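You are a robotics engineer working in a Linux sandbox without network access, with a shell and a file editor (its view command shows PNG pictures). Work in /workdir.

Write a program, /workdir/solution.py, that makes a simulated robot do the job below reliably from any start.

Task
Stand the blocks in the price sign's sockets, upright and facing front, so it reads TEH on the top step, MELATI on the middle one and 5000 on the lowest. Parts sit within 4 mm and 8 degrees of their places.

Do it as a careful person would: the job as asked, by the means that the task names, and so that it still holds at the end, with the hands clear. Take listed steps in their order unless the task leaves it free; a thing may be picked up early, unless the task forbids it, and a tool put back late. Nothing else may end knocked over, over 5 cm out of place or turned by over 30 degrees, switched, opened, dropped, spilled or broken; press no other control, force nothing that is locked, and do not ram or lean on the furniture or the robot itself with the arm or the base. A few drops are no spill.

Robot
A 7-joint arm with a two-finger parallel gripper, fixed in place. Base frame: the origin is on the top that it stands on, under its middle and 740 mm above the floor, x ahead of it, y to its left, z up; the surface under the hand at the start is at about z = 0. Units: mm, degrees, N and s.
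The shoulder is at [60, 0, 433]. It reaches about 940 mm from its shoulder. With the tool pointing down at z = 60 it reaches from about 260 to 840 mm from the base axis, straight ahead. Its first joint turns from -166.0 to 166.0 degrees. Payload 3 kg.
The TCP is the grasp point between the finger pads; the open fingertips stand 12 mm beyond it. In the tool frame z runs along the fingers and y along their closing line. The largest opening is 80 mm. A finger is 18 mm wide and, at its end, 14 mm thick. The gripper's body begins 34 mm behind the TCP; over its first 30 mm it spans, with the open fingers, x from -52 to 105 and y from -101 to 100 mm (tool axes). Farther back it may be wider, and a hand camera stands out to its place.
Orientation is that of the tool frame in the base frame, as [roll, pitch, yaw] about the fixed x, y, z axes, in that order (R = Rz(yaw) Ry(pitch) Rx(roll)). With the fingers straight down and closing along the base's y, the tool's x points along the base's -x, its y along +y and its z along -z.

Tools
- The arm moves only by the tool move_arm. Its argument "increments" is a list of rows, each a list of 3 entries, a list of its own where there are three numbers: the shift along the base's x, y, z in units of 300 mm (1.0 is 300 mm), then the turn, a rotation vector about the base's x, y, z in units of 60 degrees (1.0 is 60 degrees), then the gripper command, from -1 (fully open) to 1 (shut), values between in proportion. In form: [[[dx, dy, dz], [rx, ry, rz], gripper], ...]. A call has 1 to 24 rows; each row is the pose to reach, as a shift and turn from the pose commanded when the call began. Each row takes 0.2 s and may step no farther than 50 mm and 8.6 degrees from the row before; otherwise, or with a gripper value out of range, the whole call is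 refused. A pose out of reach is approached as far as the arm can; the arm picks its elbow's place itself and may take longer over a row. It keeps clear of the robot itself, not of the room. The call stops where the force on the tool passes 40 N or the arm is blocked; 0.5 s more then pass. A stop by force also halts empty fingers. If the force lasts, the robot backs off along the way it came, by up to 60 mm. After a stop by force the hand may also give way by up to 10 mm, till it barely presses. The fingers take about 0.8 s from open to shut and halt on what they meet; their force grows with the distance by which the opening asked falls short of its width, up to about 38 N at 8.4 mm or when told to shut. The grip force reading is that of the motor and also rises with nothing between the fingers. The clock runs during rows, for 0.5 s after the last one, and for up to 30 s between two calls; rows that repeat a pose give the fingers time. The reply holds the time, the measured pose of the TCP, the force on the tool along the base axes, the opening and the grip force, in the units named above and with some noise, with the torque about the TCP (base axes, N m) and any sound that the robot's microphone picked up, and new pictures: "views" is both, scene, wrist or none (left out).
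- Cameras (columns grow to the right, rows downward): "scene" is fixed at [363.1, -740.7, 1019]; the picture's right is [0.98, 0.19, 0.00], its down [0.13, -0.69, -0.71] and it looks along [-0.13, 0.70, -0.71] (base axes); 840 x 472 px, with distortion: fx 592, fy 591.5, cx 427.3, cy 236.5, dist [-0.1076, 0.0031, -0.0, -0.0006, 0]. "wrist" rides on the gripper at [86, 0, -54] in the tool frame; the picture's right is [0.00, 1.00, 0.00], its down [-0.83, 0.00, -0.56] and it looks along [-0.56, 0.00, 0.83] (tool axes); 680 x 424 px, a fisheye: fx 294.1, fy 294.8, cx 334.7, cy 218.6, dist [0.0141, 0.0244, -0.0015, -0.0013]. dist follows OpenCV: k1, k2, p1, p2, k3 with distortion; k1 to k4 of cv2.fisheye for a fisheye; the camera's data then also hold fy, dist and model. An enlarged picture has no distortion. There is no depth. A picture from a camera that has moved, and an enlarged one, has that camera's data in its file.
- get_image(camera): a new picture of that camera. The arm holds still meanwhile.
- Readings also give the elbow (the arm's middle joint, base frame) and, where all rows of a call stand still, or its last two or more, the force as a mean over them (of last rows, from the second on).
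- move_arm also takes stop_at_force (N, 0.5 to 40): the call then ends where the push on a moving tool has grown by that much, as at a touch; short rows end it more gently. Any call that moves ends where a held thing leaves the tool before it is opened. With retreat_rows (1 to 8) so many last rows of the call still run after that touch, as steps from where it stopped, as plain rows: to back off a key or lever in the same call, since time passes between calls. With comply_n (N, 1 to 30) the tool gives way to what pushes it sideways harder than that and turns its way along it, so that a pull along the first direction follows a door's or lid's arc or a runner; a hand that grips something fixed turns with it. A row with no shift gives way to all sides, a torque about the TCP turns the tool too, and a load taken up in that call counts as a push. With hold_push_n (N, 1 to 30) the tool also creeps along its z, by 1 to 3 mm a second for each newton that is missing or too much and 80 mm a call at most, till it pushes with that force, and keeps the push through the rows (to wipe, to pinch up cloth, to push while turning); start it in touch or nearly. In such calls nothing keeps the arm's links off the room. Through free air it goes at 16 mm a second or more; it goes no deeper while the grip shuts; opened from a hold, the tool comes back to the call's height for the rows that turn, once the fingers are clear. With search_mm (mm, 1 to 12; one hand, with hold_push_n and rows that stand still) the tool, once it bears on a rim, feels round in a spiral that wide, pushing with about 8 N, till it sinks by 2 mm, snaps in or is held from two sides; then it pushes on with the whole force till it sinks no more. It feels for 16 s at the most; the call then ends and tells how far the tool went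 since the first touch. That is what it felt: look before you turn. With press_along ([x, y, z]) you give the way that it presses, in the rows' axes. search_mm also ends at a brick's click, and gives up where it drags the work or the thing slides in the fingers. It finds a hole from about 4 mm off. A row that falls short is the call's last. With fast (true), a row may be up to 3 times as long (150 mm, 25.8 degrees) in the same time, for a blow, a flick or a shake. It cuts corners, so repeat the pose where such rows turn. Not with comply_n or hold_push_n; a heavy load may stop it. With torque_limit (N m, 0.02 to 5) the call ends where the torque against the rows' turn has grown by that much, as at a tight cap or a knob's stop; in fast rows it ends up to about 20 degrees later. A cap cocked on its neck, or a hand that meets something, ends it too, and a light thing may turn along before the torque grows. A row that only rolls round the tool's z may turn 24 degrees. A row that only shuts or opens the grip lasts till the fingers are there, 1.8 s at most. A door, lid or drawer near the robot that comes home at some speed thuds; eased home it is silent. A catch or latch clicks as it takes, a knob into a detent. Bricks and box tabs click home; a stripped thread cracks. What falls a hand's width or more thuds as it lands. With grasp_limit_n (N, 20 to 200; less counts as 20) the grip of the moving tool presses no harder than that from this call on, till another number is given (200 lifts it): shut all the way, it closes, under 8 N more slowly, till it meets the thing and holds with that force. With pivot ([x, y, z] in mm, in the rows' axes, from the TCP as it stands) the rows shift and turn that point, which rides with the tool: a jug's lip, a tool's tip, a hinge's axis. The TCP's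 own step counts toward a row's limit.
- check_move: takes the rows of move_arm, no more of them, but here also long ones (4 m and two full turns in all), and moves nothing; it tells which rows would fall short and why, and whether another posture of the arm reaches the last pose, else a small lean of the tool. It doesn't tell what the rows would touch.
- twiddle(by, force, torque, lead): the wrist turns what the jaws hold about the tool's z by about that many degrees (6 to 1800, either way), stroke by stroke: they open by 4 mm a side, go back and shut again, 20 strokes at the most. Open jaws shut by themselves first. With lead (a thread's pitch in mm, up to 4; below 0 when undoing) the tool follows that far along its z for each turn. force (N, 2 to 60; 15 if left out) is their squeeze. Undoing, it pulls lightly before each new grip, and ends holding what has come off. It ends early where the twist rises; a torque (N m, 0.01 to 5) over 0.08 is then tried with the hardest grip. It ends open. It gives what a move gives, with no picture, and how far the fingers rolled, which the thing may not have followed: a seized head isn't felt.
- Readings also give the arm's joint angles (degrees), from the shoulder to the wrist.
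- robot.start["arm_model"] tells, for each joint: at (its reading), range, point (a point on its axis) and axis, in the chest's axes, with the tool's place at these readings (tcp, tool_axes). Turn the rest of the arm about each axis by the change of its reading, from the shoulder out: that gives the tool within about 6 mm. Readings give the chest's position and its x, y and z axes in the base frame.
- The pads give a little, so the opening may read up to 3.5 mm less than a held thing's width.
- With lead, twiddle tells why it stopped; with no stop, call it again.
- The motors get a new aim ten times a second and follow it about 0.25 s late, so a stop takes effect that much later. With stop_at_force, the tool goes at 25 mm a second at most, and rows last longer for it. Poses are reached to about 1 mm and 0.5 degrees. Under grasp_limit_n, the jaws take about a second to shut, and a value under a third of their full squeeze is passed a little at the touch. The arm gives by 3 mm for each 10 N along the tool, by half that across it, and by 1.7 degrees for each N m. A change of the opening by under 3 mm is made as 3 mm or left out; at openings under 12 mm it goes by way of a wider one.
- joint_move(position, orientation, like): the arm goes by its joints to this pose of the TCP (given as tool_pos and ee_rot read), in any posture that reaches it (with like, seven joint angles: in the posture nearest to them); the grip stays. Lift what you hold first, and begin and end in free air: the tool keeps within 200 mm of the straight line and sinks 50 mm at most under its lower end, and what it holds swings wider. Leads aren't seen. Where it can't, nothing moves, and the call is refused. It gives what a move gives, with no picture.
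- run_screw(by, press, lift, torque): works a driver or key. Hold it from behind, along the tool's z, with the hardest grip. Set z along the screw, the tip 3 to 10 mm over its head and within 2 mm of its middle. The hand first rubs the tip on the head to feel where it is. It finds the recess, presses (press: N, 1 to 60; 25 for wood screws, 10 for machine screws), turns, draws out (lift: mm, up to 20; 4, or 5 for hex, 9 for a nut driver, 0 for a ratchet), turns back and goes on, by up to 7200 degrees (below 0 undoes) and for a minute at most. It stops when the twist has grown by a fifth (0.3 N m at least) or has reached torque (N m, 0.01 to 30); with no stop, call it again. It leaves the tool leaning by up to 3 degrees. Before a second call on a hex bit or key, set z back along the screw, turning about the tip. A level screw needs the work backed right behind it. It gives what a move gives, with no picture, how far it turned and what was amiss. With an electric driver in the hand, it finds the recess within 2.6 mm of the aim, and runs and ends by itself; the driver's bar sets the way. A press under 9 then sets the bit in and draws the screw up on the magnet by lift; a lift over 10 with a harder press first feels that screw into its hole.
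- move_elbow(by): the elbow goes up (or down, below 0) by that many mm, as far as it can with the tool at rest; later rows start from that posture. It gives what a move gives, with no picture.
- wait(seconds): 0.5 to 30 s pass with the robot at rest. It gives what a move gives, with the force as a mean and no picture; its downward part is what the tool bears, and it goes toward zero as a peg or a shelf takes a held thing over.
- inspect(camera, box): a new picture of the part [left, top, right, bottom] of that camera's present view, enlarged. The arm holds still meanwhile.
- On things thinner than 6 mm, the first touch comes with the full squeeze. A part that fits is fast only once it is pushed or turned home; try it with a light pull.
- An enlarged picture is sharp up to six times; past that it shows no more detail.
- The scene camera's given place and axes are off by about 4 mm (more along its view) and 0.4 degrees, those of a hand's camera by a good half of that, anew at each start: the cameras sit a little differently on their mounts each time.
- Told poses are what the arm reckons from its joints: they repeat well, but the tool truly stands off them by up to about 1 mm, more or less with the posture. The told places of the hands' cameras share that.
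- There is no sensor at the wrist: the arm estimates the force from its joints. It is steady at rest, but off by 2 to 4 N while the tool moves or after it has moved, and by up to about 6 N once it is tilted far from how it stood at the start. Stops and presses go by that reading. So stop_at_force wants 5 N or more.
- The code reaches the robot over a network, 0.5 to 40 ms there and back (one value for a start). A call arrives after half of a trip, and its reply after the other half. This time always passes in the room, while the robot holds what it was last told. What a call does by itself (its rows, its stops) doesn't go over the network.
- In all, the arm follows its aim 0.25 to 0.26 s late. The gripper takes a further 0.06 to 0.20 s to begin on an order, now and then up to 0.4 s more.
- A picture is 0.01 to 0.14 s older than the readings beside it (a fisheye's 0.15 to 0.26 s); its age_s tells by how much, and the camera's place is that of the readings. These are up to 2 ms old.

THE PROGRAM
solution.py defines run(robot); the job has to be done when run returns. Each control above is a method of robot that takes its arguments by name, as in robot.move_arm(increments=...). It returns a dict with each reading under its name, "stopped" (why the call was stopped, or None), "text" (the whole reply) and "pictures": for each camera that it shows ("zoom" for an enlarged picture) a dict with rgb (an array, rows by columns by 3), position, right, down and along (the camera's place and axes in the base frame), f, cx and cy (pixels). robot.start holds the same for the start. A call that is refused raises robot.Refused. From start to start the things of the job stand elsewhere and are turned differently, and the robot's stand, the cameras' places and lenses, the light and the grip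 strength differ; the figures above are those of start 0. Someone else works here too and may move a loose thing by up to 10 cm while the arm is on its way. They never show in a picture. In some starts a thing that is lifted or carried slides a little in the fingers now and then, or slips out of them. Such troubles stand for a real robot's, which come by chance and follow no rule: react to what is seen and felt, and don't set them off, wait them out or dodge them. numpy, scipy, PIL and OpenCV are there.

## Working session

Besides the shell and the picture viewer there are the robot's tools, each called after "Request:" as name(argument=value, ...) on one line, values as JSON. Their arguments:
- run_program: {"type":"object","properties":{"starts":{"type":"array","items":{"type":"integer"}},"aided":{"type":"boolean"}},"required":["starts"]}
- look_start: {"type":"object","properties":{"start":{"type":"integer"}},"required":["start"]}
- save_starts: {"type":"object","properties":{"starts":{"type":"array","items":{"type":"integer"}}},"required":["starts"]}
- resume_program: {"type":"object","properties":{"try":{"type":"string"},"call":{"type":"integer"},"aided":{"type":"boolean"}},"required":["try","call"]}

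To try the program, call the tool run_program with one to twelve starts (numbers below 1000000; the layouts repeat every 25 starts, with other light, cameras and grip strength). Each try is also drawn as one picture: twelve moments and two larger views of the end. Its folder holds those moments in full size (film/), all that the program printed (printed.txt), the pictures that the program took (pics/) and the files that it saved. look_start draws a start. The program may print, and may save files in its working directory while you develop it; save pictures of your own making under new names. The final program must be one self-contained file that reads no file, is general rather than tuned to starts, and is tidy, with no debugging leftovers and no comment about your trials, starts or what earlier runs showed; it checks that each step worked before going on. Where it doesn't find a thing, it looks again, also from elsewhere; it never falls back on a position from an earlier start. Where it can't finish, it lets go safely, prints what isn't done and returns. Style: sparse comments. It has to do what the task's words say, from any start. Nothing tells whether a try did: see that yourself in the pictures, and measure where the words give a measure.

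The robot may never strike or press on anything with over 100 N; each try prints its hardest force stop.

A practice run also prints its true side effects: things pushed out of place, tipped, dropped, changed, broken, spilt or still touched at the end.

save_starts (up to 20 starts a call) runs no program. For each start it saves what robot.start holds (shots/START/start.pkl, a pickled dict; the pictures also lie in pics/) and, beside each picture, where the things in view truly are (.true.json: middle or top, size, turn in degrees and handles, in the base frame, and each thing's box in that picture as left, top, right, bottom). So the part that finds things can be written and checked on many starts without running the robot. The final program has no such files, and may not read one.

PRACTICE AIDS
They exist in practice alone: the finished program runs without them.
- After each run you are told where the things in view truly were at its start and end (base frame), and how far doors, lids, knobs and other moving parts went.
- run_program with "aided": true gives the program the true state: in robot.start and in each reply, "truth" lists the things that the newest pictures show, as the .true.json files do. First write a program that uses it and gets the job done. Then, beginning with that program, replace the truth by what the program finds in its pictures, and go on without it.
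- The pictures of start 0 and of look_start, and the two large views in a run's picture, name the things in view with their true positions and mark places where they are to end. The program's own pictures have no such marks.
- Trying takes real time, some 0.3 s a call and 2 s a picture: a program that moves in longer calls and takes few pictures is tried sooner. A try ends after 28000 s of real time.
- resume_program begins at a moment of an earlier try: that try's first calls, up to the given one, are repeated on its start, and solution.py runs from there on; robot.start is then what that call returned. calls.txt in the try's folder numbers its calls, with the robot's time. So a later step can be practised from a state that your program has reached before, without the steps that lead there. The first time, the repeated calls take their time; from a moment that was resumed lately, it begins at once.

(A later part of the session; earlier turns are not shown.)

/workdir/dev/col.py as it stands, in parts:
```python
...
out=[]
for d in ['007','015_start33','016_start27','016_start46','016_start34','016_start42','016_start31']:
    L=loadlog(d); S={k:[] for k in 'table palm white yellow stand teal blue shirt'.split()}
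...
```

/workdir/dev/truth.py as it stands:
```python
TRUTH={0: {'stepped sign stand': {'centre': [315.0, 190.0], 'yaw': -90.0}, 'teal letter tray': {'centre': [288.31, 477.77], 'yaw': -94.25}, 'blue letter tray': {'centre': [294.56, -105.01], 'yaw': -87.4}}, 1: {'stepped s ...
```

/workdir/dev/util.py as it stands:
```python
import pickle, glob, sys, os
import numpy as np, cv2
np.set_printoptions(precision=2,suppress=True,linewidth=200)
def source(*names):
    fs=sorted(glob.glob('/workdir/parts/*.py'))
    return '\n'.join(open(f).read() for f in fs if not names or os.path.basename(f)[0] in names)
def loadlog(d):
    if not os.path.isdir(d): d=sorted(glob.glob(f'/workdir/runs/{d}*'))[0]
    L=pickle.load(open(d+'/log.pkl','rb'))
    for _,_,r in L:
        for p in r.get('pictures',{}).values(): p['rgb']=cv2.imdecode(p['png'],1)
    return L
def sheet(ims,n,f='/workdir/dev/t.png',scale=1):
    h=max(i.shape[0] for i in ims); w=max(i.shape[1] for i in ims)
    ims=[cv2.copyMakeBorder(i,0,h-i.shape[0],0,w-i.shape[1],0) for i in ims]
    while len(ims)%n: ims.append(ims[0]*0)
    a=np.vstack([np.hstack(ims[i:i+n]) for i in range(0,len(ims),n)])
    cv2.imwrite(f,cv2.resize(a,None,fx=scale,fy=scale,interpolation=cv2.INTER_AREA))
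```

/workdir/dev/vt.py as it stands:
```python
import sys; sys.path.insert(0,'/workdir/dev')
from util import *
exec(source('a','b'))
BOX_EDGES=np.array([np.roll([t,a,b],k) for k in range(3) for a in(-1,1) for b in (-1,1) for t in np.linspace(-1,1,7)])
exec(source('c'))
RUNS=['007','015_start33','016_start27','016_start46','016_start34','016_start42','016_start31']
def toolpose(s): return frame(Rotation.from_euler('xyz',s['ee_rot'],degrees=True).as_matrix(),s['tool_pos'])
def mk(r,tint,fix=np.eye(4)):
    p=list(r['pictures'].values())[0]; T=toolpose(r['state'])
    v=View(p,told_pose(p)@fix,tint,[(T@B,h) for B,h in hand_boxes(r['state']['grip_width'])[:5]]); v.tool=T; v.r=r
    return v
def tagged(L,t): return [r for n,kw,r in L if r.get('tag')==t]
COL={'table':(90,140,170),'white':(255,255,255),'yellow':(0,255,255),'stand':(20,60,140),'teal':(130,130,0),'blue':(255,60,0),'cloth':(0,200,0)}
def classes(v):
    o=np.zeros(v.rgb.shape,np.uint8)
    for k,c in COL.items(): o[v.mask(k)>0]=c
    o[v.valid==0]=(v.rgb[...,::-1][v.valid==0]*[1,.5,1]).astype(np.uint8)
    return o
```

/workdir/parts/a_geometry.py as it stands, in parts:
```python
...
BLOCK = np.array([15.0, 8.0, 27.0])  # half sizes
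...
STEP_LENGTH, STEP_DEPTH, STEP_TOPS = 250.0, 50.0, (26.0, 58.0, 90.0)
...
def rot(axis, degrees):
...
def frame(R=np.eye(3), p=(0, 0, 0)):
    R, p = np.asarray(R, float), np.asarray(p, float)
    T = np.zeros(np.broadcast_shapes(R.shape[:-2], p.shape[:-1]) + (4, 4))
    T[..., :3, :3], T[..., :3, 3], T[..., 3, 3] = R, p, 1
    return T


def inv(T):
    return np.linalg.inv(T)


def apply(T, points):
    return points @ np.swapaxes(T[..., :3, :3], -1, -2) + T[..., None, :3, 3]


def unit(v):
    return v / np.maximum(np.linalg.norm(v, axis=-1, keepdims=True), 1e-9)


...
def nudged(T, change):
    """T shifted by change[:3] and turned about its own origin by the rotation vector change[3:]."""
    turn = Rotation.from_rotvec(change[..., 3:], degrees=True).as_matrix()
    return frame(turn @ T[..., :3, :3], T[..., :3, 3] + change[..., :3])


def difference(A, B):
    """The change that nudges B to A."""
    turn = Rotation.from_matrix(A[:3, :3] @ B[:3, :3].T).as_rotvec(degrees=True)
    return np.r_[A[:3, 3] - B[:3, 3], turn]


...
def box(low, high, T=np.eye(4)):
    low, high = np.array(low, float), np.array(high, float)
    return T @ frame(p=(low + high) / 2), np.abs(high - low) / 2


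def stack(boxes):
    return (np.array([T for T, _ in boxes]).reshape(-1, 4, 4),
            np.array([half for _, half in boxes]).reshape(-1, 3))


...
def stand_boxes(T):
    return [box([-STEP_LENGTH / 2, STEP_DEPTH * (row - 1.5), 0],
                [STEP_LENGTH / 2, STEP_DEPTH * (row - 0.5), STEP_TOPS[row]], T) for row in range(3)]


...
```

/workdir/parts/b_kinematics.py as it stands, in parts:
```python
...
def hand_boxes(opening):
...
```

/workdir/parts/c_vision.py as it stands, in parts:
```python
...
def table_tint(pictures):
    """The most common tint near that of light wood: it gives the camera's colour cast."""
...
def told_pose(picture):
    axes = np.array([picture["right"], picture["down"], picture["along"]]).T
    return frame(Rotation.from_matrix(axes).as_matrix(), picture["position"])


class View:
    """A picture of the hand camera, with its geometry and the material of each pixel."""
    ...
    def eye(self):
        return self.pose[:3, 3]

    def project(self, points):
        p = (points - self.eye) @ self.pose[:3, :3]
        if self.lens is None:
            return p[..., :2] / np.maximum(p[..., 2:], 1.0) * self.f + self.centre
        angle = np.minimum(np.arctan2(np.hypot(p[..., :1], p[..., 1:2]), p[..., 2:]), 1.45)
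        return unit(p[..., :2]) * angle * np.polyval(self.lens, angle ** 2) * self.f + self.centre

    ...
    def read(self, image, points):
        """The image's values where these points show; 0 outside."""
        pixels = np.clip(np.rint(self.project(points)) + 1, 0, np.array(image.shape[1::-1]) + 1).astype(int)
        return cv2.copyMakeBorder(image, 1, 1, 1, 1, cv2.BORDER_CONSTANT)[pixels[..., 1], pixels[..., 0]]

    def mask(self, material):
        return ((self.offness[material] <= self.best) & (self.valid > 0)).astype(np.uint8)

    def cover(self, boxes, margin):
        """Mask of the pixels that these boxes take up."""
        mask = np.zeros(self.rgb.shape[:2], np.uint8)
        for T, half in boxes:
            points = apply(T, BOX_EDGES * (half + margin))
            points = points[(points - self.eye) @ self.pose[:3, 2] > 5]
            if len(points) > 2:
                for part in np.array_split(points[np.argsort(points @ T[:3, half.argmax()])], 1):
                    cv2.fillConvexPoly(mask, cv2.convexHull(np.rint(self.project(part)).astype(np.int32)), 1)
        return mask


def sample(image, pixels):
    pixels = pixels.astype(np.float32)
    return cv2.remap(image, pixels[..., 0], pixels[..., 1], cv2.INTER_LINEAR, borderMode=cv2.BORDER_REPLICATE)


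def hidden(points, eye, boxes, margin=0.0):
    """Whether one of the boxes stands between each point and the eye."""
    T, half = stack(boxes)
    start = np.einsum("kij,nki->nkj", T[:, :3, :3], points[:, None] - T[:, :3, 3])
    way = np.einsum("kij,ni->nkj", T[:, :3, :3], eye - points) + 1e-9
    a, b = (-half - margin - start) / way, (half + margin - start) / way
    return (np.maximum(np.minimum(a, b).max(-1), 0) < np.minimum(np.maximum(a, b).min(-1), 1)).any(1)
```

```bash
cd /workdir; cat dev/exparm.py; echo -------; cat dev/exp7.py
```

```text
np.set_printoptions(precision=2,suppress=True,linewidth=200)
class Arm:
    def __init__(s, robot):
        s.robot=robot; s.state=robot.start; s.opening=OPEN
        c=robot.start['pictures']['wrist']
        s.mount=inv(s.pose)@frame(np.array([c['right'],c['down'],c['along']]).T,c['position'])
    @property
    def pose(s): return frame(Rotation.from_euler('xyz',s.state['ee_rot'],degrees=True).as_matrix(),s.state['tool_pos'])
    @property
    def q(s): return np.array(s.state['joint angles'])
    def line(s,T,step=20,rest=1,**kw):
        d=difference(T,s.pose); n=int(max(1,np.ceil(np.linalg.norm(d[:3])/step),np.ceil(np.linalg.norm(d[3:])/8)))
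        rows=[[list(d[:3]*f/300),list(d[3:]*f/60),1-s.opening/40] for f in list(np.arange(1,n+1)/n)+[1]*rest]
        s.state=s.robot.move_arm(increments=rows,**kw); return difference(s.pose,T)
    def grip(s,o,**kw):
        s.opening=o; s.state=s.robot.move_arm(increments=[[[0,0,0],[0,0,0],1-o/40]],**kw)
    def travel(s,space,q):
        way=space.route(s.q,q)
        if way is None: print('NO ROUTE'); raise Trouble
        for w in way:
            T=forward(w)[0]; t0=s.state['t']; dq=np.abs(w-s.q).max()
            s.state=s.robot.joint_move(position=T[:3,3].tolist(),orientation=Rotation.from_matrix(T[:3,:3]).as_euler('xyz',degrees=True).tolist(),like=w.tolist())
            print('  hop dq %.0f dt %.1f'%(dq,s.state['t']-t0),'err',difference(s.pose,T),'qerr %.1f'%np.abs(s.q-w).max(),w.round())
            if s.state['stopped']: raise Trouble
    def snap(s,tag,box=None):
        r=s.robot.get_image(camera='wrist') if box is None else s.robot.inspect(camera='wrist',box=box)
        r['tag']=tag; r['state']={k:v for k,v in s.state.items() if k!='pictures'}
        return r
def grasp(side,tilt,depth,dx=0): return frame(pointing_down(90-90*side,tilt),[dx,0,27-depth])
-------
def run(robot):
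    a=Arm(robot)
    def hop(w,depth=0):
        T=forward(w)[0]; q0=a.q
        try: a.state=robot.joint_move(position=T[:3,3].tolist(),orientation=Rotation.from_matrix(T[:3,:3]).as_euler('xyz',degrees=True).tolist(),like=w.tolist())
        except robot.Refused:
            if depth>2: raise Trouble
            hop((q0+w)/2,depth+1); hop(w,depth+1)
    def travel(sp,q):
        way=sp.route(a.q,q)
        if way is None: print('NO ROUTE'); raise Trouble
        for w in way: hop(w)
    def still(): a.state=robot.move_arm(increments=[[[0,0,0],[0,0,0],1-a.opening/40]])
    def scene(tag):
        r=robot.get_image(camera='scene'); r['tag']='scene '+tag; return r['truth']
    tr=scene('0')+robot.start['truth']
    c0=[t for t in tr if 'stand' in t['name']][0]['centre'][:2]
    th=min(TRUTH.values(),key=lambda d:np.linalg.norm(np.subtract(d['stepped sign stand']['centre'],c0)))
    P=lambda t,z=0: frame(rot(2,t['yaw']),[*t['centre'][:2],z])
    S=[P(th['stepped sign stand'])]; B=[]
    for n,rows in (('teal letter tray',('L0E ','5M0T')),('blue letter tray',(' TA0','HI E'))):
        for j,w in enumerate(rows):
            for i,g in enumerate(w):
                if g!=' ': B.append([g,P(th[n])@frame(p=[(i-1.5)*58,(j-.5)*85,31])])
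    fixed=[PLATE,POLE,TABLE]; seen={}
    sh=(P(th['teal letter tray'])@[-280,0,0,1])[:3]; fixed.append(box([sh[0]-80,sh[1]-80,0],[sh[0]+80,sh[1]+80,110]))
    def space(o,skip=None,held=None): return Space(fixed+stand_boxes(S[0])+[(b[1],BLOCK) for b in B if b is not skip],o,held)
    def watch(tag,tr,held=None):
        changed=False; odd=[]; left=[b for b in B if b is not held]
        for t in {tuple(t['centre']):t for t in tr}.values():
            if 'block' in t['name']:
                m=[b for b in left if np.linalg.norm(b[1][:3,3]-t['centre'])<3]
                if m: left=[b for b in left if b is not m[0]]
                elif held is None or np.linalg.norm(a.pose[:3,3]-t['centre'])>40: odd.append(t)
            else:
                if t['name'] in seen and np.linalg.norm(np.subtract(seen[t['name']]['centre'],t['centre']))>2.5:
                    print('!!',tag,'t',a.state['t'],'call',LOG.n,t['name'],seen[t['name']]['centre'],seen[t['name']].get('yaw'),'->',t['centre'],t.get('yaw'))
                    if 'stand' in t['name']: S[0]=P(t); changed=True
                seen[t['name']]=t
        for t in odd:
            same=[b for b in left if b[0].isdigit()==('number' in t['name'])] or [held]
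            if same==[None]: print('!! odd',t); continue
            b=min(same,key=lambda b:np.linalg.norm(b[1][:3,3]-t['centre']))
            print('!!',tag,'t',a.state['t'],'call',LOG.n,'block',b[0],b[1][:3,3],'%.0f'%heading(b[1][:,0]),'->',t['centre'],t['yaw'],t['tilt'])
            b[1]=P(t,t['centre'][2]); changed=True; left=[x for x in left if x is not b]
            if t['tilt']>5: b.append(1)
        return changed
    watch('start',tr)
    sp=Space(fixed+[box([-1000,-1000,0],[1000,1000,150])],OPEN)
    for az in (10,60,-45):
        T=frame(pointing_down(az,15),SHOULDER*[1,1,0]+rot(2,az)@[370,0,430]); c,q=sp.posture([T],a.q); travel(sp,q); still(); watch('survey',a.snap('survey')['truth'])
    def goto(cands,tag):
        sp=space(a.opening); best=min(((*sp.posture([T],a.q),T) for T in cands if sp.hand_gap(T[None])[0]>10),key=lambda x:x[0])
        travel(sp,best[1]); still(); watch(tag,a.snap(tag)['truth']); a.snap(tag+'zoom',[170,10,500,290])
    for name,z,yaws in (('teal letter tray',30,(90,)),('stepped sign stand',60,(90,)),('stepped sign stand',60,(0,180)),('blue letter tray',30,(90,))):
        T0=P(th[name],z); c=[]
        for y in yaws:
            for t in (0,10,20,-15,-30):
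                for back in (0,50,100):
                    R=T0[:3,:3]@pointing_down(y,t); cam=T0[:3,3]+rot(2,th[name]['yaw']+y)@[-100-back,0,240]
                    c.append(frame(R,cam-R@a.mount[:3,3]))
        goto(c,name)
    a.grip(32)
    def one(k,g):
        best=None
        for b in B:
            if b[0]!=g or len(b)>2: continue
            for side in (1,-1):
                for tilt in (0,10,-10,20,-20,30):
                    G=grasp(side,tilt,6); seg=np.array([shifted(b[1]@G,h*UP) for h in (66,44,22,0)]); seg2=np.array([shifted(seat(S[0],k)@G,h*UP) for h in (62,44,22,2)])
                    sp=space(32,b)
                    if min(sp.hand_gap(seg).min(),sp.hand_gap(seg2).min())<2: continue
                    c,q=sp.posture(seg[[0,3]],a.q)
                    if q is None: continue
                    c2,q2=sp.posture(seg2[[0,3]],q); c+=c2+abs(tilt)*5+(side>0)*60
                    if c<np.inf and (best is None or c<best[0]): best=(c,b,G,seg,seg2,q,q2,side,tilt)
        if best is None: print('no plan',k); return True
        c,b,G,seg,seg2,q,q2,side,tilt=best
        print('== socket',k,g,'side',side,tilt,'call',LOG.n)
        travel(space(32),q); a.line(seg[1]); r=a.snap('hover'); r['block']=b[1].copy()
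        if watch('hover',r['truth']+scene('hover')): return False
        a.line(seg[3],step=12,stop_at_force=10)
        if a.state['stopped']: a.line(seg[0]); watch('blocked',scene('blocked')); return False
        a.grip(0); w=a.state['grip_width']; a.line(seg[0])
        if w<8: a.grip(32); watch('empty',scene('empty')); return False
        travel(space(16,b,inv(G)),q2); a.line(seg2[2]); r=a.snap('over'); r['k']=k; a.snap('overzoom',[225,90,445,380])
        tr=r['truth']+scene('over')
        if a.state['grip_width']<8:
            print('!! LOST',LOG.n,a.state['t']); a.grip(32); a.line(seg2[0]); b[1]=shifted(b[1],UP*10); watch('lost',tr); b.append(1); return True
        tb=min((t for t in tr if 'block' in t['name']),key=lambda t:np.linalg.norm(t['centre']-a.pose[:3,3]))
        e=tb['centre']-(a.pose@inv(G))[:3,3]
        print('  in hand',e,tb['tilt'],a.state['grip_width'],'!! SLID' if np.abs(e).max()>2 or tb['tilt']>2 else '')
        if watch('over',tr,b): seg2=np.array([shifted(seat(S[0],k)@G,h*UP) for h in (62,44,22,2)]); a.line(shifted(a.pose,UP*70)); a.line(shifted(seg2[0],UP*30)); a.line(seg2[2])
        if np.abs(e).max()>1.5: seg2=shifted(seg2,-e); a.line(seg2[2])
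        a.line(shifted(seg2[3],-2*UP),step=4,rest=0,stop_at_force=20)
        if a.pose[2,3]>seg2[3][2,3]+2:
            a.state=robot.move_arm(increments=[[[0,0,0],[0,0,0],1]]*2,hold_push_n=8,search_mm=4,press_along=[0,0,-1])
            print('  search',difference(a.pose,seg2[3]))
        a.grip(32); a.line(seg2[0]); r=a.snap('placed'); r['k']=k; b[1]=seat(S[0],k); b.append(1); watch('placed',r['truth'])
        return True
    for k,(g,row,_) in enumerate(SOCKETS):
        for i in range(3):
            try:
                if one(k,g): break
            except Trouble: print('trouble')
    a.line(shifted(a.pose,UP*80)); watch('end',scene('end'))
```

```bash
cd /workdir; cat > dev/v1.py <<'E'
from vt import *
L=loadlog('016_start27')
for i,(n,kw,r) in enumerate(L[:60]):
    if r.get('tag'): print(i,n,r['tag'],list(r['pictures']),[round(x) for x in r.get('state',{}).get('tool_pos',[])])
ims=[]
for t in ['survey','teal letter tray','stepped sign stand','blue letter tray']:
    for r in tagged(L,t): ims.append(list(r['pictures'].values())[0]['rgb'][...,::-1])
ims.append(tagged(L,'hover')[3]['pictures']['wrist']['rgb'][...,::-1])
ims.append(tagged(L,'over')[6]['pictures']['wrist']['rgb'][...,::-1])
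sheet(ims,3)
p=tagged(L,'survey')[0]['pictures']['wrist']; print({k:v for k,v in p.items() if k not in('rgb','png')})
p=tagged(L,'overzoom')[0]['pictures']['zoom']; print({k:v for k,v in p.items() if k not in('rgb','png')})
print(tagged(L,'survey')[0]['truth'][:3])
E
cd dev; python3 v1.py
```

```text
1 get_image scene 0 ['scene'] []
4 get_image survey ['wrist'] [424, 64, 430]
7 get_image survey ['wrist'] [245, 320, 430]
10 get_image survey ['wrist'] [322, -262, 430]
13 get_image teal letter tray ['wrist'] [662, 269, 216]
14 inspect teal letter trayzoom ['zoom'] [662, 269, 216]
17 get_image stepped sign stand ['wrist'] [441, 104, 245]
18 inspect stepped sign standzoom ['zoom'] [441, 104, 245]
21 get_image stepped sign stand ['wrist'] [460, 31, 219]
22 inspect stepped sign standzoom ['zoom'] [460, 31, 219]
25 get_image blue letter tray ['wrist'] [282, -138, 240]
26 inspect blue letter trayzoom ['zoom'] [282, -138, 240]
31 get_image hover ['wrist'] [766, 278, 96]
32 get_image scene hover ['scene'] []
39 get_image over ['wrist'] [487, 140, 84]
40 inspect overzoom ['zoom'] [487, 140, 84]
41 get_image scene over ['scene'] []
45 get_image placed ['wrist'] [486, 139, 124]
48 get_image hover ['wrist'] [674, 206, 96]
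49 get_image scene hover ['scene'] []
56 get_image over ['wrist'] [459, 112, 83]
57 inspect overzoom ['zoom'] [459, 112, 83]
58 get_image scene over ['scene'] []
{'position': array([356.7,  52. , 504.9]), 'right': array([-0.18,  0.98,  0.  ]), 'down': array([0.93, 0.17, 0.33]), 'along': array([ 0.32,  0.06, -0.94]), 'f': 294.1, 'cx': 334.7, 'cy': 218.6, 'fy': 294.8, 'dist': array([ 0.01,  0.02, -0.  , -0.  ]), 'model': 'fisheye', 'age_s': 0.173}
{'position': array([426.3,  79.4, 139.1]), 'right': array([-0.71,  0.71,  0.  ]), 'down': array([0.59, 0.58, 0.56]), 'along': array([ 0.4 ,  0.4 , -0.83]), 'f': 605.4, 'cx': 339.1, 'cy': 294.9, 'age_s': 0.194}
[{'name': 'stepped sign stand', 'centre': [487.0, 58.0, 45.0], 'size': [250.0, 150.0, 90.0], 'yaw': -135.0, 'tilt': 0, 'foot_top_z': [0.0, 90.0]}, {'name': 'letter block', 'centre': [274.0, -89.0, 31.0], 'size': [30.0, 16.0, 54.0], 'yaw': -134.0, 'tilt': 0, 'foot_top_z': [4.0, 58.0]}, {'name': 'letter block', 'centre': [622.0, 273.0, 31.0], 'size': [30.0, 16.0, 54.0], 'yaw': -142.0, 'tilt': 0, 'foot_top_z': [4.0, 58.0]}]
```

View /workdir/dev/t.png

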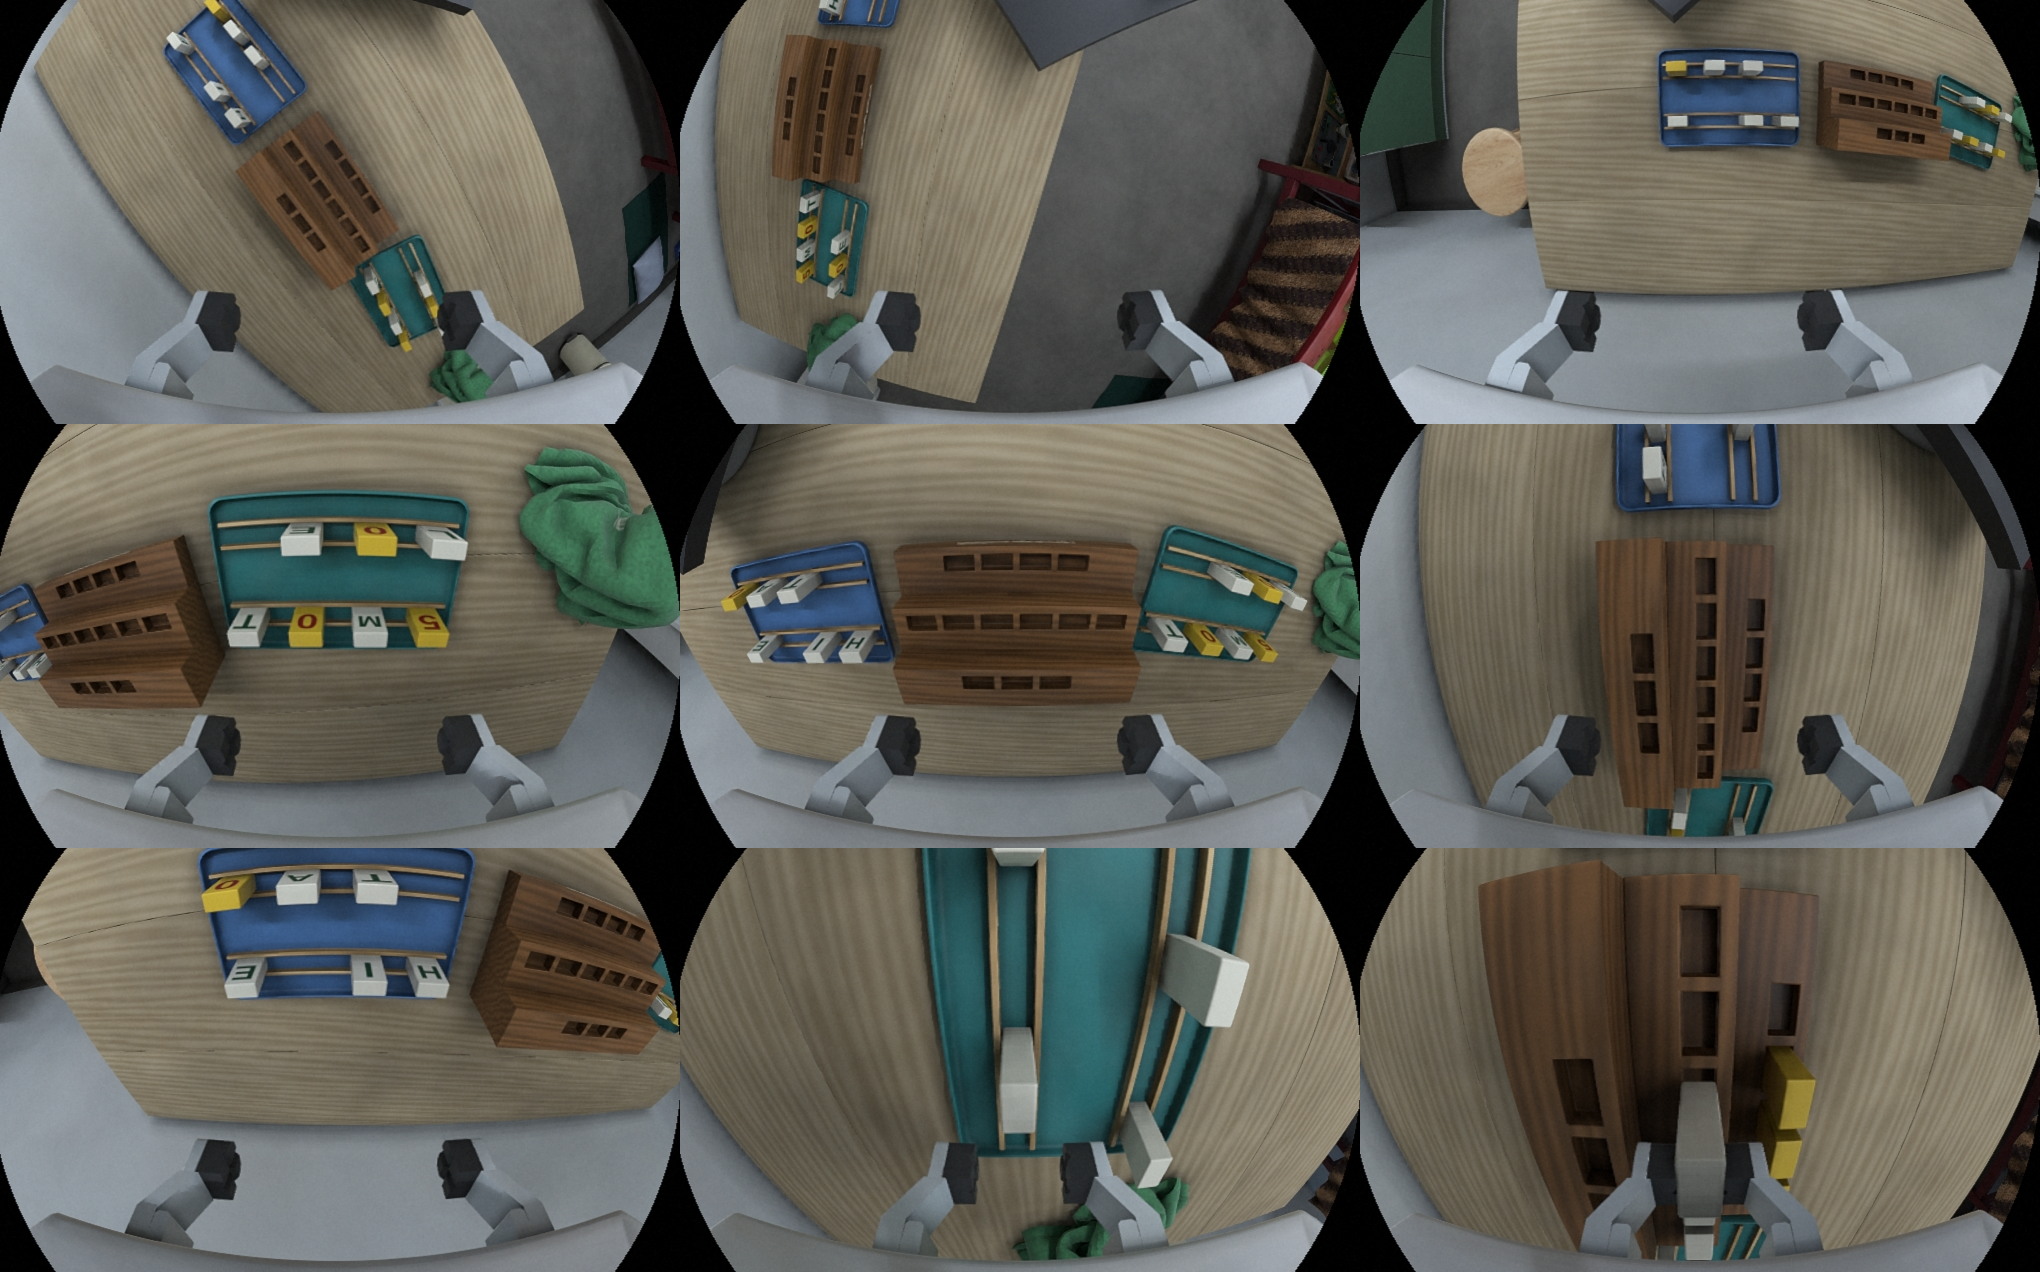

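```bash
cd /workdir; python3 - <<'E'
s=open('parts/c_vision.py').read()
i=s.index('    def cover(self'); j=s.index('def sample(')
s=s[:i]+'''    def cover(self, boxes, margin):
        """Mask of the pixels that these boxes take up."""
        height, width = self.rgb.shape[:2]
        grid = np.stack(np.meshgrid(np.arange(1, width, 3), np.arange(1, height, 3)), -1)
        covered = hidden(self.eye + 2000 * self.rays(grid.reshape(-1, 2)), self.eye, boxes, margin)
        return np.kron(covered.reshape(grid.shape[:2]), np.ones((3, 3), np.uint8))


'''+s[j:]
s=s.replace("""        grid = np.stack(np.meshgrid(np.arange(1, width, 3), np.arange(1, height, 3)), -1)
""","""        grid = np.stack(np.meshgrid(np.linspace(1, width - 2, width // 3), np.linspace(1, height - 2, height // 3)), -1)
""").replace("return np.kron(covered.reshape(grid.shape[:2]), np.ones((3, 3), np.uint8))","return cv2.resize(covered.reshape(grid.shape[:2]).astype(np.uint8), (width, height))")
s+='''

class Shape:
    """Points along the convex edges of a prism, with the normals of the two faces that meet there."""

    def __init__(self, profile, length, spacing, rounding, solids):
        self.rounding, self.solids = rounding, solids
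        corners = np.array([[0, y, z] for y, z in profile], float)
        sides = np.roll(corners, -1, 0) - corners
        x = np.array([1.0, 0, 0])
        normals = unit(np.cross(sides, x))
        edges = [(corner + end * length / 2 * x, side, normal, end * x)
                 for corner, side, normal in zip(corners, sides, normals) for end in (-1, 1)]
        edges += [(corner - length / 2 * x, length * x, before, normal)
                  for corner, before, normal in zip(corners, np.roll(normals, 1, 0), normals)
                  if np.cross(before, normal)[0] > 0]
        samples = []
        for start, way, first, second in edges:
            count = max(2, round(np.linalg.norm(way) / spacing))
            samples += [(start + (i + 0.7) / (count + 0.4) * way, unit(way), first, second) for i in range(count)]
        self.points, self.tangents, self.first, self.second = np.array(samples).transpose(1, 0, 2)

    def outline(self, T, eye):
        """Edge points, their outward directions across the line of sight, and how many faces show at each."""
        rays = unit(apply(inv(T), eye[None]) - self.points)
        faces = ((rays * self.first).sum(-1) > 0.03).astype(int) + ((rays * self.second).sum(-1) > 0.03)
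        bulge = self.first + self.second
        across = unit(np.cross(self.tangents, rays))
        across *= np.sign((across * bulge).sum(-1, keepdims=True) + 1e-9)
        points = self.points + self.rounding * (np.where(faces[..., None] == 1, across, unit(bulge)) - bulge)
        return apply(T, points), across @ np.swapaxes(T[..., :3, :3], -1, -2), faces


def slab(half, spacing, rounding):
    return Shape(half[1:] * [[-1, -1], [1, -1], [1, 1], [-1, 1]], 2 * half[0], spacing, rounding, [box(-half, half)])


STAIRS = [(-1.5 * STEP_DEPTH, 0), (1.5 * STEP_DEPTH, 0)] + [
    (STEP_DEPTH * (row - back), STEP_TOPS[row]) for row in (2, 1, 0) for back in (0.5, 1.5)]
STAND_SHAPE = Shape(STAIRS, STEP_LENGTH, 8, 0, stand_boxes(np.eye(4)))
BLOCK_SHAPE = slab(BLOCK, 3, 1.2)


def edge_offsets(view, shape, T, material, others, reach):
    """How far the picture's edges lie from those of the model: points, directions, offsets, weights."""
    points, across, faces = shape.outline(T, view.eye)
    solids = [(T @ part, half - 1.0) for part, half in shape.solids]
    clear = ~hidden(points, view.eye, solids) & ~hidden(points, view.eye, others + view.hand, 1.0)
    keep = (faces > 0) & clear & (view.read(view.valid, points) > 0)
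    points, across, faces = points[keep], across[keep], faces[keep]
    pixel = np.linalg.norm(points - view.eye, axis=1) / view.f[0]
    step = np.maximum(reach, 2 * pixel) / 14
    ticks = np.arange(-20, 21)
    if not keep.any():
        return points, across, pixel, pixel, faces
    track = view.project(points[:, None] + (step[:, None] * ticks)[..., None] * across[:, None])
    colour = np.log(sample(view.rgb, track) + 12)
    slope = np.linalg.norm(colour[:, 8:-4] - colour[:, 4:-8], axis=-1)
    likeness = np.exp(-sample(view.offness[material], track) ** 2 / 8)
    inner, outer = likeness[:, :-12], likeness[:, 12:]
    gate = np.where(faces[:, None] == 1, inner * np.clip(0.15 + 2.5 * (inner - outer), 0, 1), 0.5 * inner * outer)
    peaks = (slope >= np.roll(slope, 1, 1)) & (slope >= np.roll(slope, -1, 1))
    peaks[:, [0, -1]] = False
    merit = peaks * gate * np.sqrt(slope) * np.exp(-(ticks[6:-6] / 14) ** 2)
    i, k = np.arange(len(points)), np.clip(merit.argmax(1), 1, 27)
    before, at, after = slope[i, k - 1], slope[i, k], slope[i, k + 1]
    offset = (k - 14 + np.clip(0.5 * (after - before) / (2 * at - before - after + 1e-6), -1, 1)) * step
    weight = np.minimum(merit[i, k] / 0.2, 1) ** 2 / (0.3 + pixel ** 2)
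    return points, across, offset, weight, faces


def fit(views, shape, T, material, others, spread, reaches=(5, 3, 2, 1.5, 1.5), mount=None):
    """Moves T till the model's edges lie on those in the pictures. spread is how far it may move
    along and about its own axes; with mount, the camera's seat on the hand is corrected likewise."""
    start, fix = T, np.eye(4)
    prior = 1 / np.maximum(np.r_[spread, np.zeros(6) if mount is None else mount], 1e-3) ** 2
    for reach in reaches:
        rows, offsets, weights = [], [], []
        for view in views:
            points, across, offset, weight, _ = edge_offsets(view, shape, T, material, others, reach)
            rows.append(np.hstack([sign * part @ F[:3, :3] for sign, F in ((1, T), (-1, view.pose))
                                   for part in (across, np.radians(np.cross(points - F[:3, 3], across)))]))
            offsets.append(offset)
            weights.append(weight)
        J, offset, weight = np.vstack(rows), np.concatenate(offsets), np.concatenate(weights) / 4
        moved = np.r_[difference(inv(start) @ T, np.eye(4)), difference(fix, np.eye(4))]
        change = np.zeros(12)
        for scale in (1, 0.5, 0.3, 0.25):
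            w = weight / (1 + ((offset - J @ change) / (scale * reach)) ** 2) ** 2
            change = np.linalg.solve((J.T * w) @ J + np.diag(prior), (J.T * w) @ offset - prior * moved)
        T = T @ nudged(np.eye(4), change[:6])
        if mount is not None:
            fix = fix @ nudged(np.eye(4), change[6:])
            for view in views:
                view.pose = view.pose @ nudged(np.eye(4), change[6:])
    return T, fix
'''
open('parts/c_vision.py','w').write(s)
E
cat > dev/vt.py <<'E'
import sys,time; sys.path.insert(0,'/workdir/dev')
from util import *
from truth import TRUTH
exec(source('a','b','c'))
RUNS=['007','015_start33','016_start27','016_start46','016_start34','016_start42','016_start31']
LAY={'007':0,'015_start33':8,'016_start27':2,'016_start46':21,'016_start34':9,'016_start42':17,'016_start31':6}
def toolpose(s): return frame(Rotation.from_euler('xyz',s['ee_rot'],degrees=True).as_matrix(),s['tool_pos'])
def mk(r,tint,fix=np.eye(4)):
    p=list(r['pictures'].values())[0]; T=toolpose(r['state'])
    v=View(p,told_pose(p)@fix,tint,[(T@B,h) for B,h in hand_boxes(r['state']['grip_width'])[:5]]); v.tool=T; v.r=r
    return v
def tagged(L,t): return [r for n,kw,r in L if r.get('tag')==t]
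def P(t,z=0): return frame(rot(2,t['yaw']),[*t['centre'][:2],z])
COL={'table':(90,140,170),'white':(255,255,255),'yellow':(0,255,255),'stand':(20,60,140),'teal':(130,130,0),'blue':(255,60,0),'cloth':(0,200,0)}
def classes(v):
    o=np.zeros(v.rgb.shape,np.uint8)
    for k,c in COL.items(): o[v.mask(k)>0]=c
    o[v.valid==0]=(v.rgb[...,::-1][v.valid==0]*[1,.5,1]).astype(np.uint8)
    return o
def draw(v,items,k=2,crop=None,reach=2):
    im=cv2.resize(v.rgb[...,::-1].astype(np.uint8),None,fx=k,fy=k,interpolation=cv2.INTER_CUBIC); allp=[]
    for shape,T,mat,others in items:
        p,a,o,w,f=edge_offsets(v,shape,T,mat,others,reach)
        for u,u2,ww in zip(v.project(p),v.project(p+a*o[:,None]),w):
            cv2.circle(im,tuple(np.rint((u+.5)*k-.5).astype(int).tolist()),1,(0,0,255),-1); allp.append(u)
            if ww>.15*w.max(): cv2.circle(im,tuple(np.rint((u2+.5)*k-.5).astype(int).tolist()),1,(0,255,0),-1)
    if crop and allp:
        c=(np.mean(allp,0)*k).astype(int); x,y=np.clip(c-crop//2,0,np.array(im.shape[1::-1])-crop).clip(0); im=im[y:y+crop,x:x+crop]
    return im
E
cat > dev/v2.py <<'E'
from vt import *
FIX={}
for run in RUNS:
    L=loadlog(run); tint=table_tint([r['pictures']['wrist'] for r in tagged(L,'survey')])
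    S0=P(TRUTH[LAY[run]]['stepped sign stand'])
    for tags in (('survey',),('survey','stepped sign stand'),('survey','stepped sign stand','teal letter tray','blue letter tray'),('survey','stepped sign stand','stepped sign standzoom','teal letter tray','blue letter tray')):
        V=[mk(r,tint) for t in tags for r in tagged(L,t)]
        t0=time.time()
        S,fix=fit(V,STAND_SHAPE,nudged(S0,np.array([3,-2,0,0,0,1.])),'stand',[],[20,20,0,0,0,10],reaches=(10,6,4,3,2,2,2),mount=[2.5]*3+[.25]*3)
        print(run,len(V),'S err',difference(S,S0)[[0,1,5]],'fix',difference(fix,np.eye(4)),'%.2f'%(time.time()-t0))
    FIX[run]=(tint,fix,S)
    if run=='016_start27': sheet([draw(v,[(STAND_SHAPE,S,'stand',[])],1) for v in V[:6]],3)
pickle.dump(FIX,open('fix.pkl','wb'))
E
cd dev; python3 v2.py
```

```text
007 3 S err [ 0.92  0.05 -0.08] fix [-1.28  1.65  2.27 -0.21 -0.1  -0.1 ] 0.05
007 5 S err [ 0.31  0.05 -0.08] fix [-0.79  1.51  3.54 -0.11 -0.11 -0.15] 0.08
007 7 S err [ 0.01  0.31 -0.  ] fix [-0.74  1.92  3.89 -0.06 -0.08 -0.21] 0.12
007 9 S err [ 0.19  0.05 -0.12] fix [-1.    1.37  3.87 -0.09 -0.13 -0.1 ] 0.14
015_start33 3 S err [ 0.89 -0.39 -0.18] fix [ 0.81  0.85  0.35 -0.08  0.05  0.07] 0.05
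015_start33 5 S err [ 0.07 -0.41 -0.01] fix [ 0.29  0.71  0.01 -0.05  0.12  0.03] 0.09
015_start33 7 S err [-0.01 -0.53  0.02] fix [ 0.35  0.52  0.29 -0.06  0.13 -0.01] 0.11
015_start33 9 S err [-0.11 -0.48  0.04] fix [-0.05  0.15  0.28 -0.06  0.14 -0.  ] 0.15
016_start27 3 S err [2.13 0.39 0.54] fix [ 0.71  0.81  0.11 -0.05  0.09  0.07] 0.05
016_start27 5 S err [ 0.29 -0.14  0.28] fix [-1.22  1.13 -5.3  -0.11 -0.02  0.08] 0.09
016_start27 7 S err [ 0.33 -0.25  0.28] fix [-1.35  1.08 -5.14 -0.11 -0.02  0.12] 0.12
016_start27 9 S err [ 0.31 -0.26  0.26] fix [-1.83  0.83 -5.45 -0.1  -0.    0.15] 0.15
016_start46 3 S err [-2.47 -4.32  1.98] fix [-0.19 -0.12 -0.26  0.02 -0.02 -0.02] 0.05
016_start46 5 S err [-0.15 -0.34 -0.62] fix [ 2.03  1.72 -3.13 -0.11 -0.03 -0.04] 0.08
016_start46 7 S err [-0.25 -0.13 -0.38] fix [ 2.43  1.76 -3.04 -0.07 -0.01 -0.26] 0.12
016_start46 9 S err [-0.27 -0.04 -0.35] fix [ 2.02  1.15 -2.91 -0.09  0.03 -0.26] 0.15
016_start34 3 S err [0.86 0.4  0.38] fix [ 0.79  1.32  0.82 -0.15  0.01  0.05] 0.06
016_start34 5 S err [-0.34 -0.52  0.16] fix [ 0.14  0.84  0.08 -0.08  0.01  0.12] 0.09
016_start34 7 S err [-0.31 -0.54  0.06] fix [ 0.44  1.01  0.67 -0.03 -0.03  0.15] 0.12
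016_start34 9 S err [-0.48 -0.45  0.14] fix [-0.05  0.78  0.16 -0.04 -0.    0.15] 0.14
016_start42 3 S err [ 1.56 -0.73  0.29] fix [ 1.12  1.31  0.98 -0.13  0.07  0.09] 0.05
016_start42 5 S err [ 1.34 -0.51  0.33] fix [-0.1   1.23  1.24 -0.1   0.14  0.11] 0.08
016_start42 7 S err [ 1.04 -0.43  0.45] fix [-0.    1.1   1.51 -0.11  0.18 -0.02] 0.12
016_start42 9 S err [ 0.99 -0.43  0.46] fix [-0.58  0.52  1.73 -0.12  0.2  -0.  ] 0.14
016_start31 3 S err [-0.63  0.03 -0.35] fix [ 0.93  1.5   0.32 -0.12  0.06  0.07] 0.05
016_start31 5 S err [ 0.06 -0.62 -0.48] fix [-0.49  1.56  0.15 -0.13  0.03  0.23] 0.08
016_start31 7 S err [-0.28 -0.5  -0.48] fix [-0.34  1.72  0.47 -0.09  0.05  0.2 ] 0.12
016_start31 9 S err [-0.15 -0.5  -0.42] fix [-0.98  1.52  0.48 -0.09  0.06  0.2 ] 0.14
```

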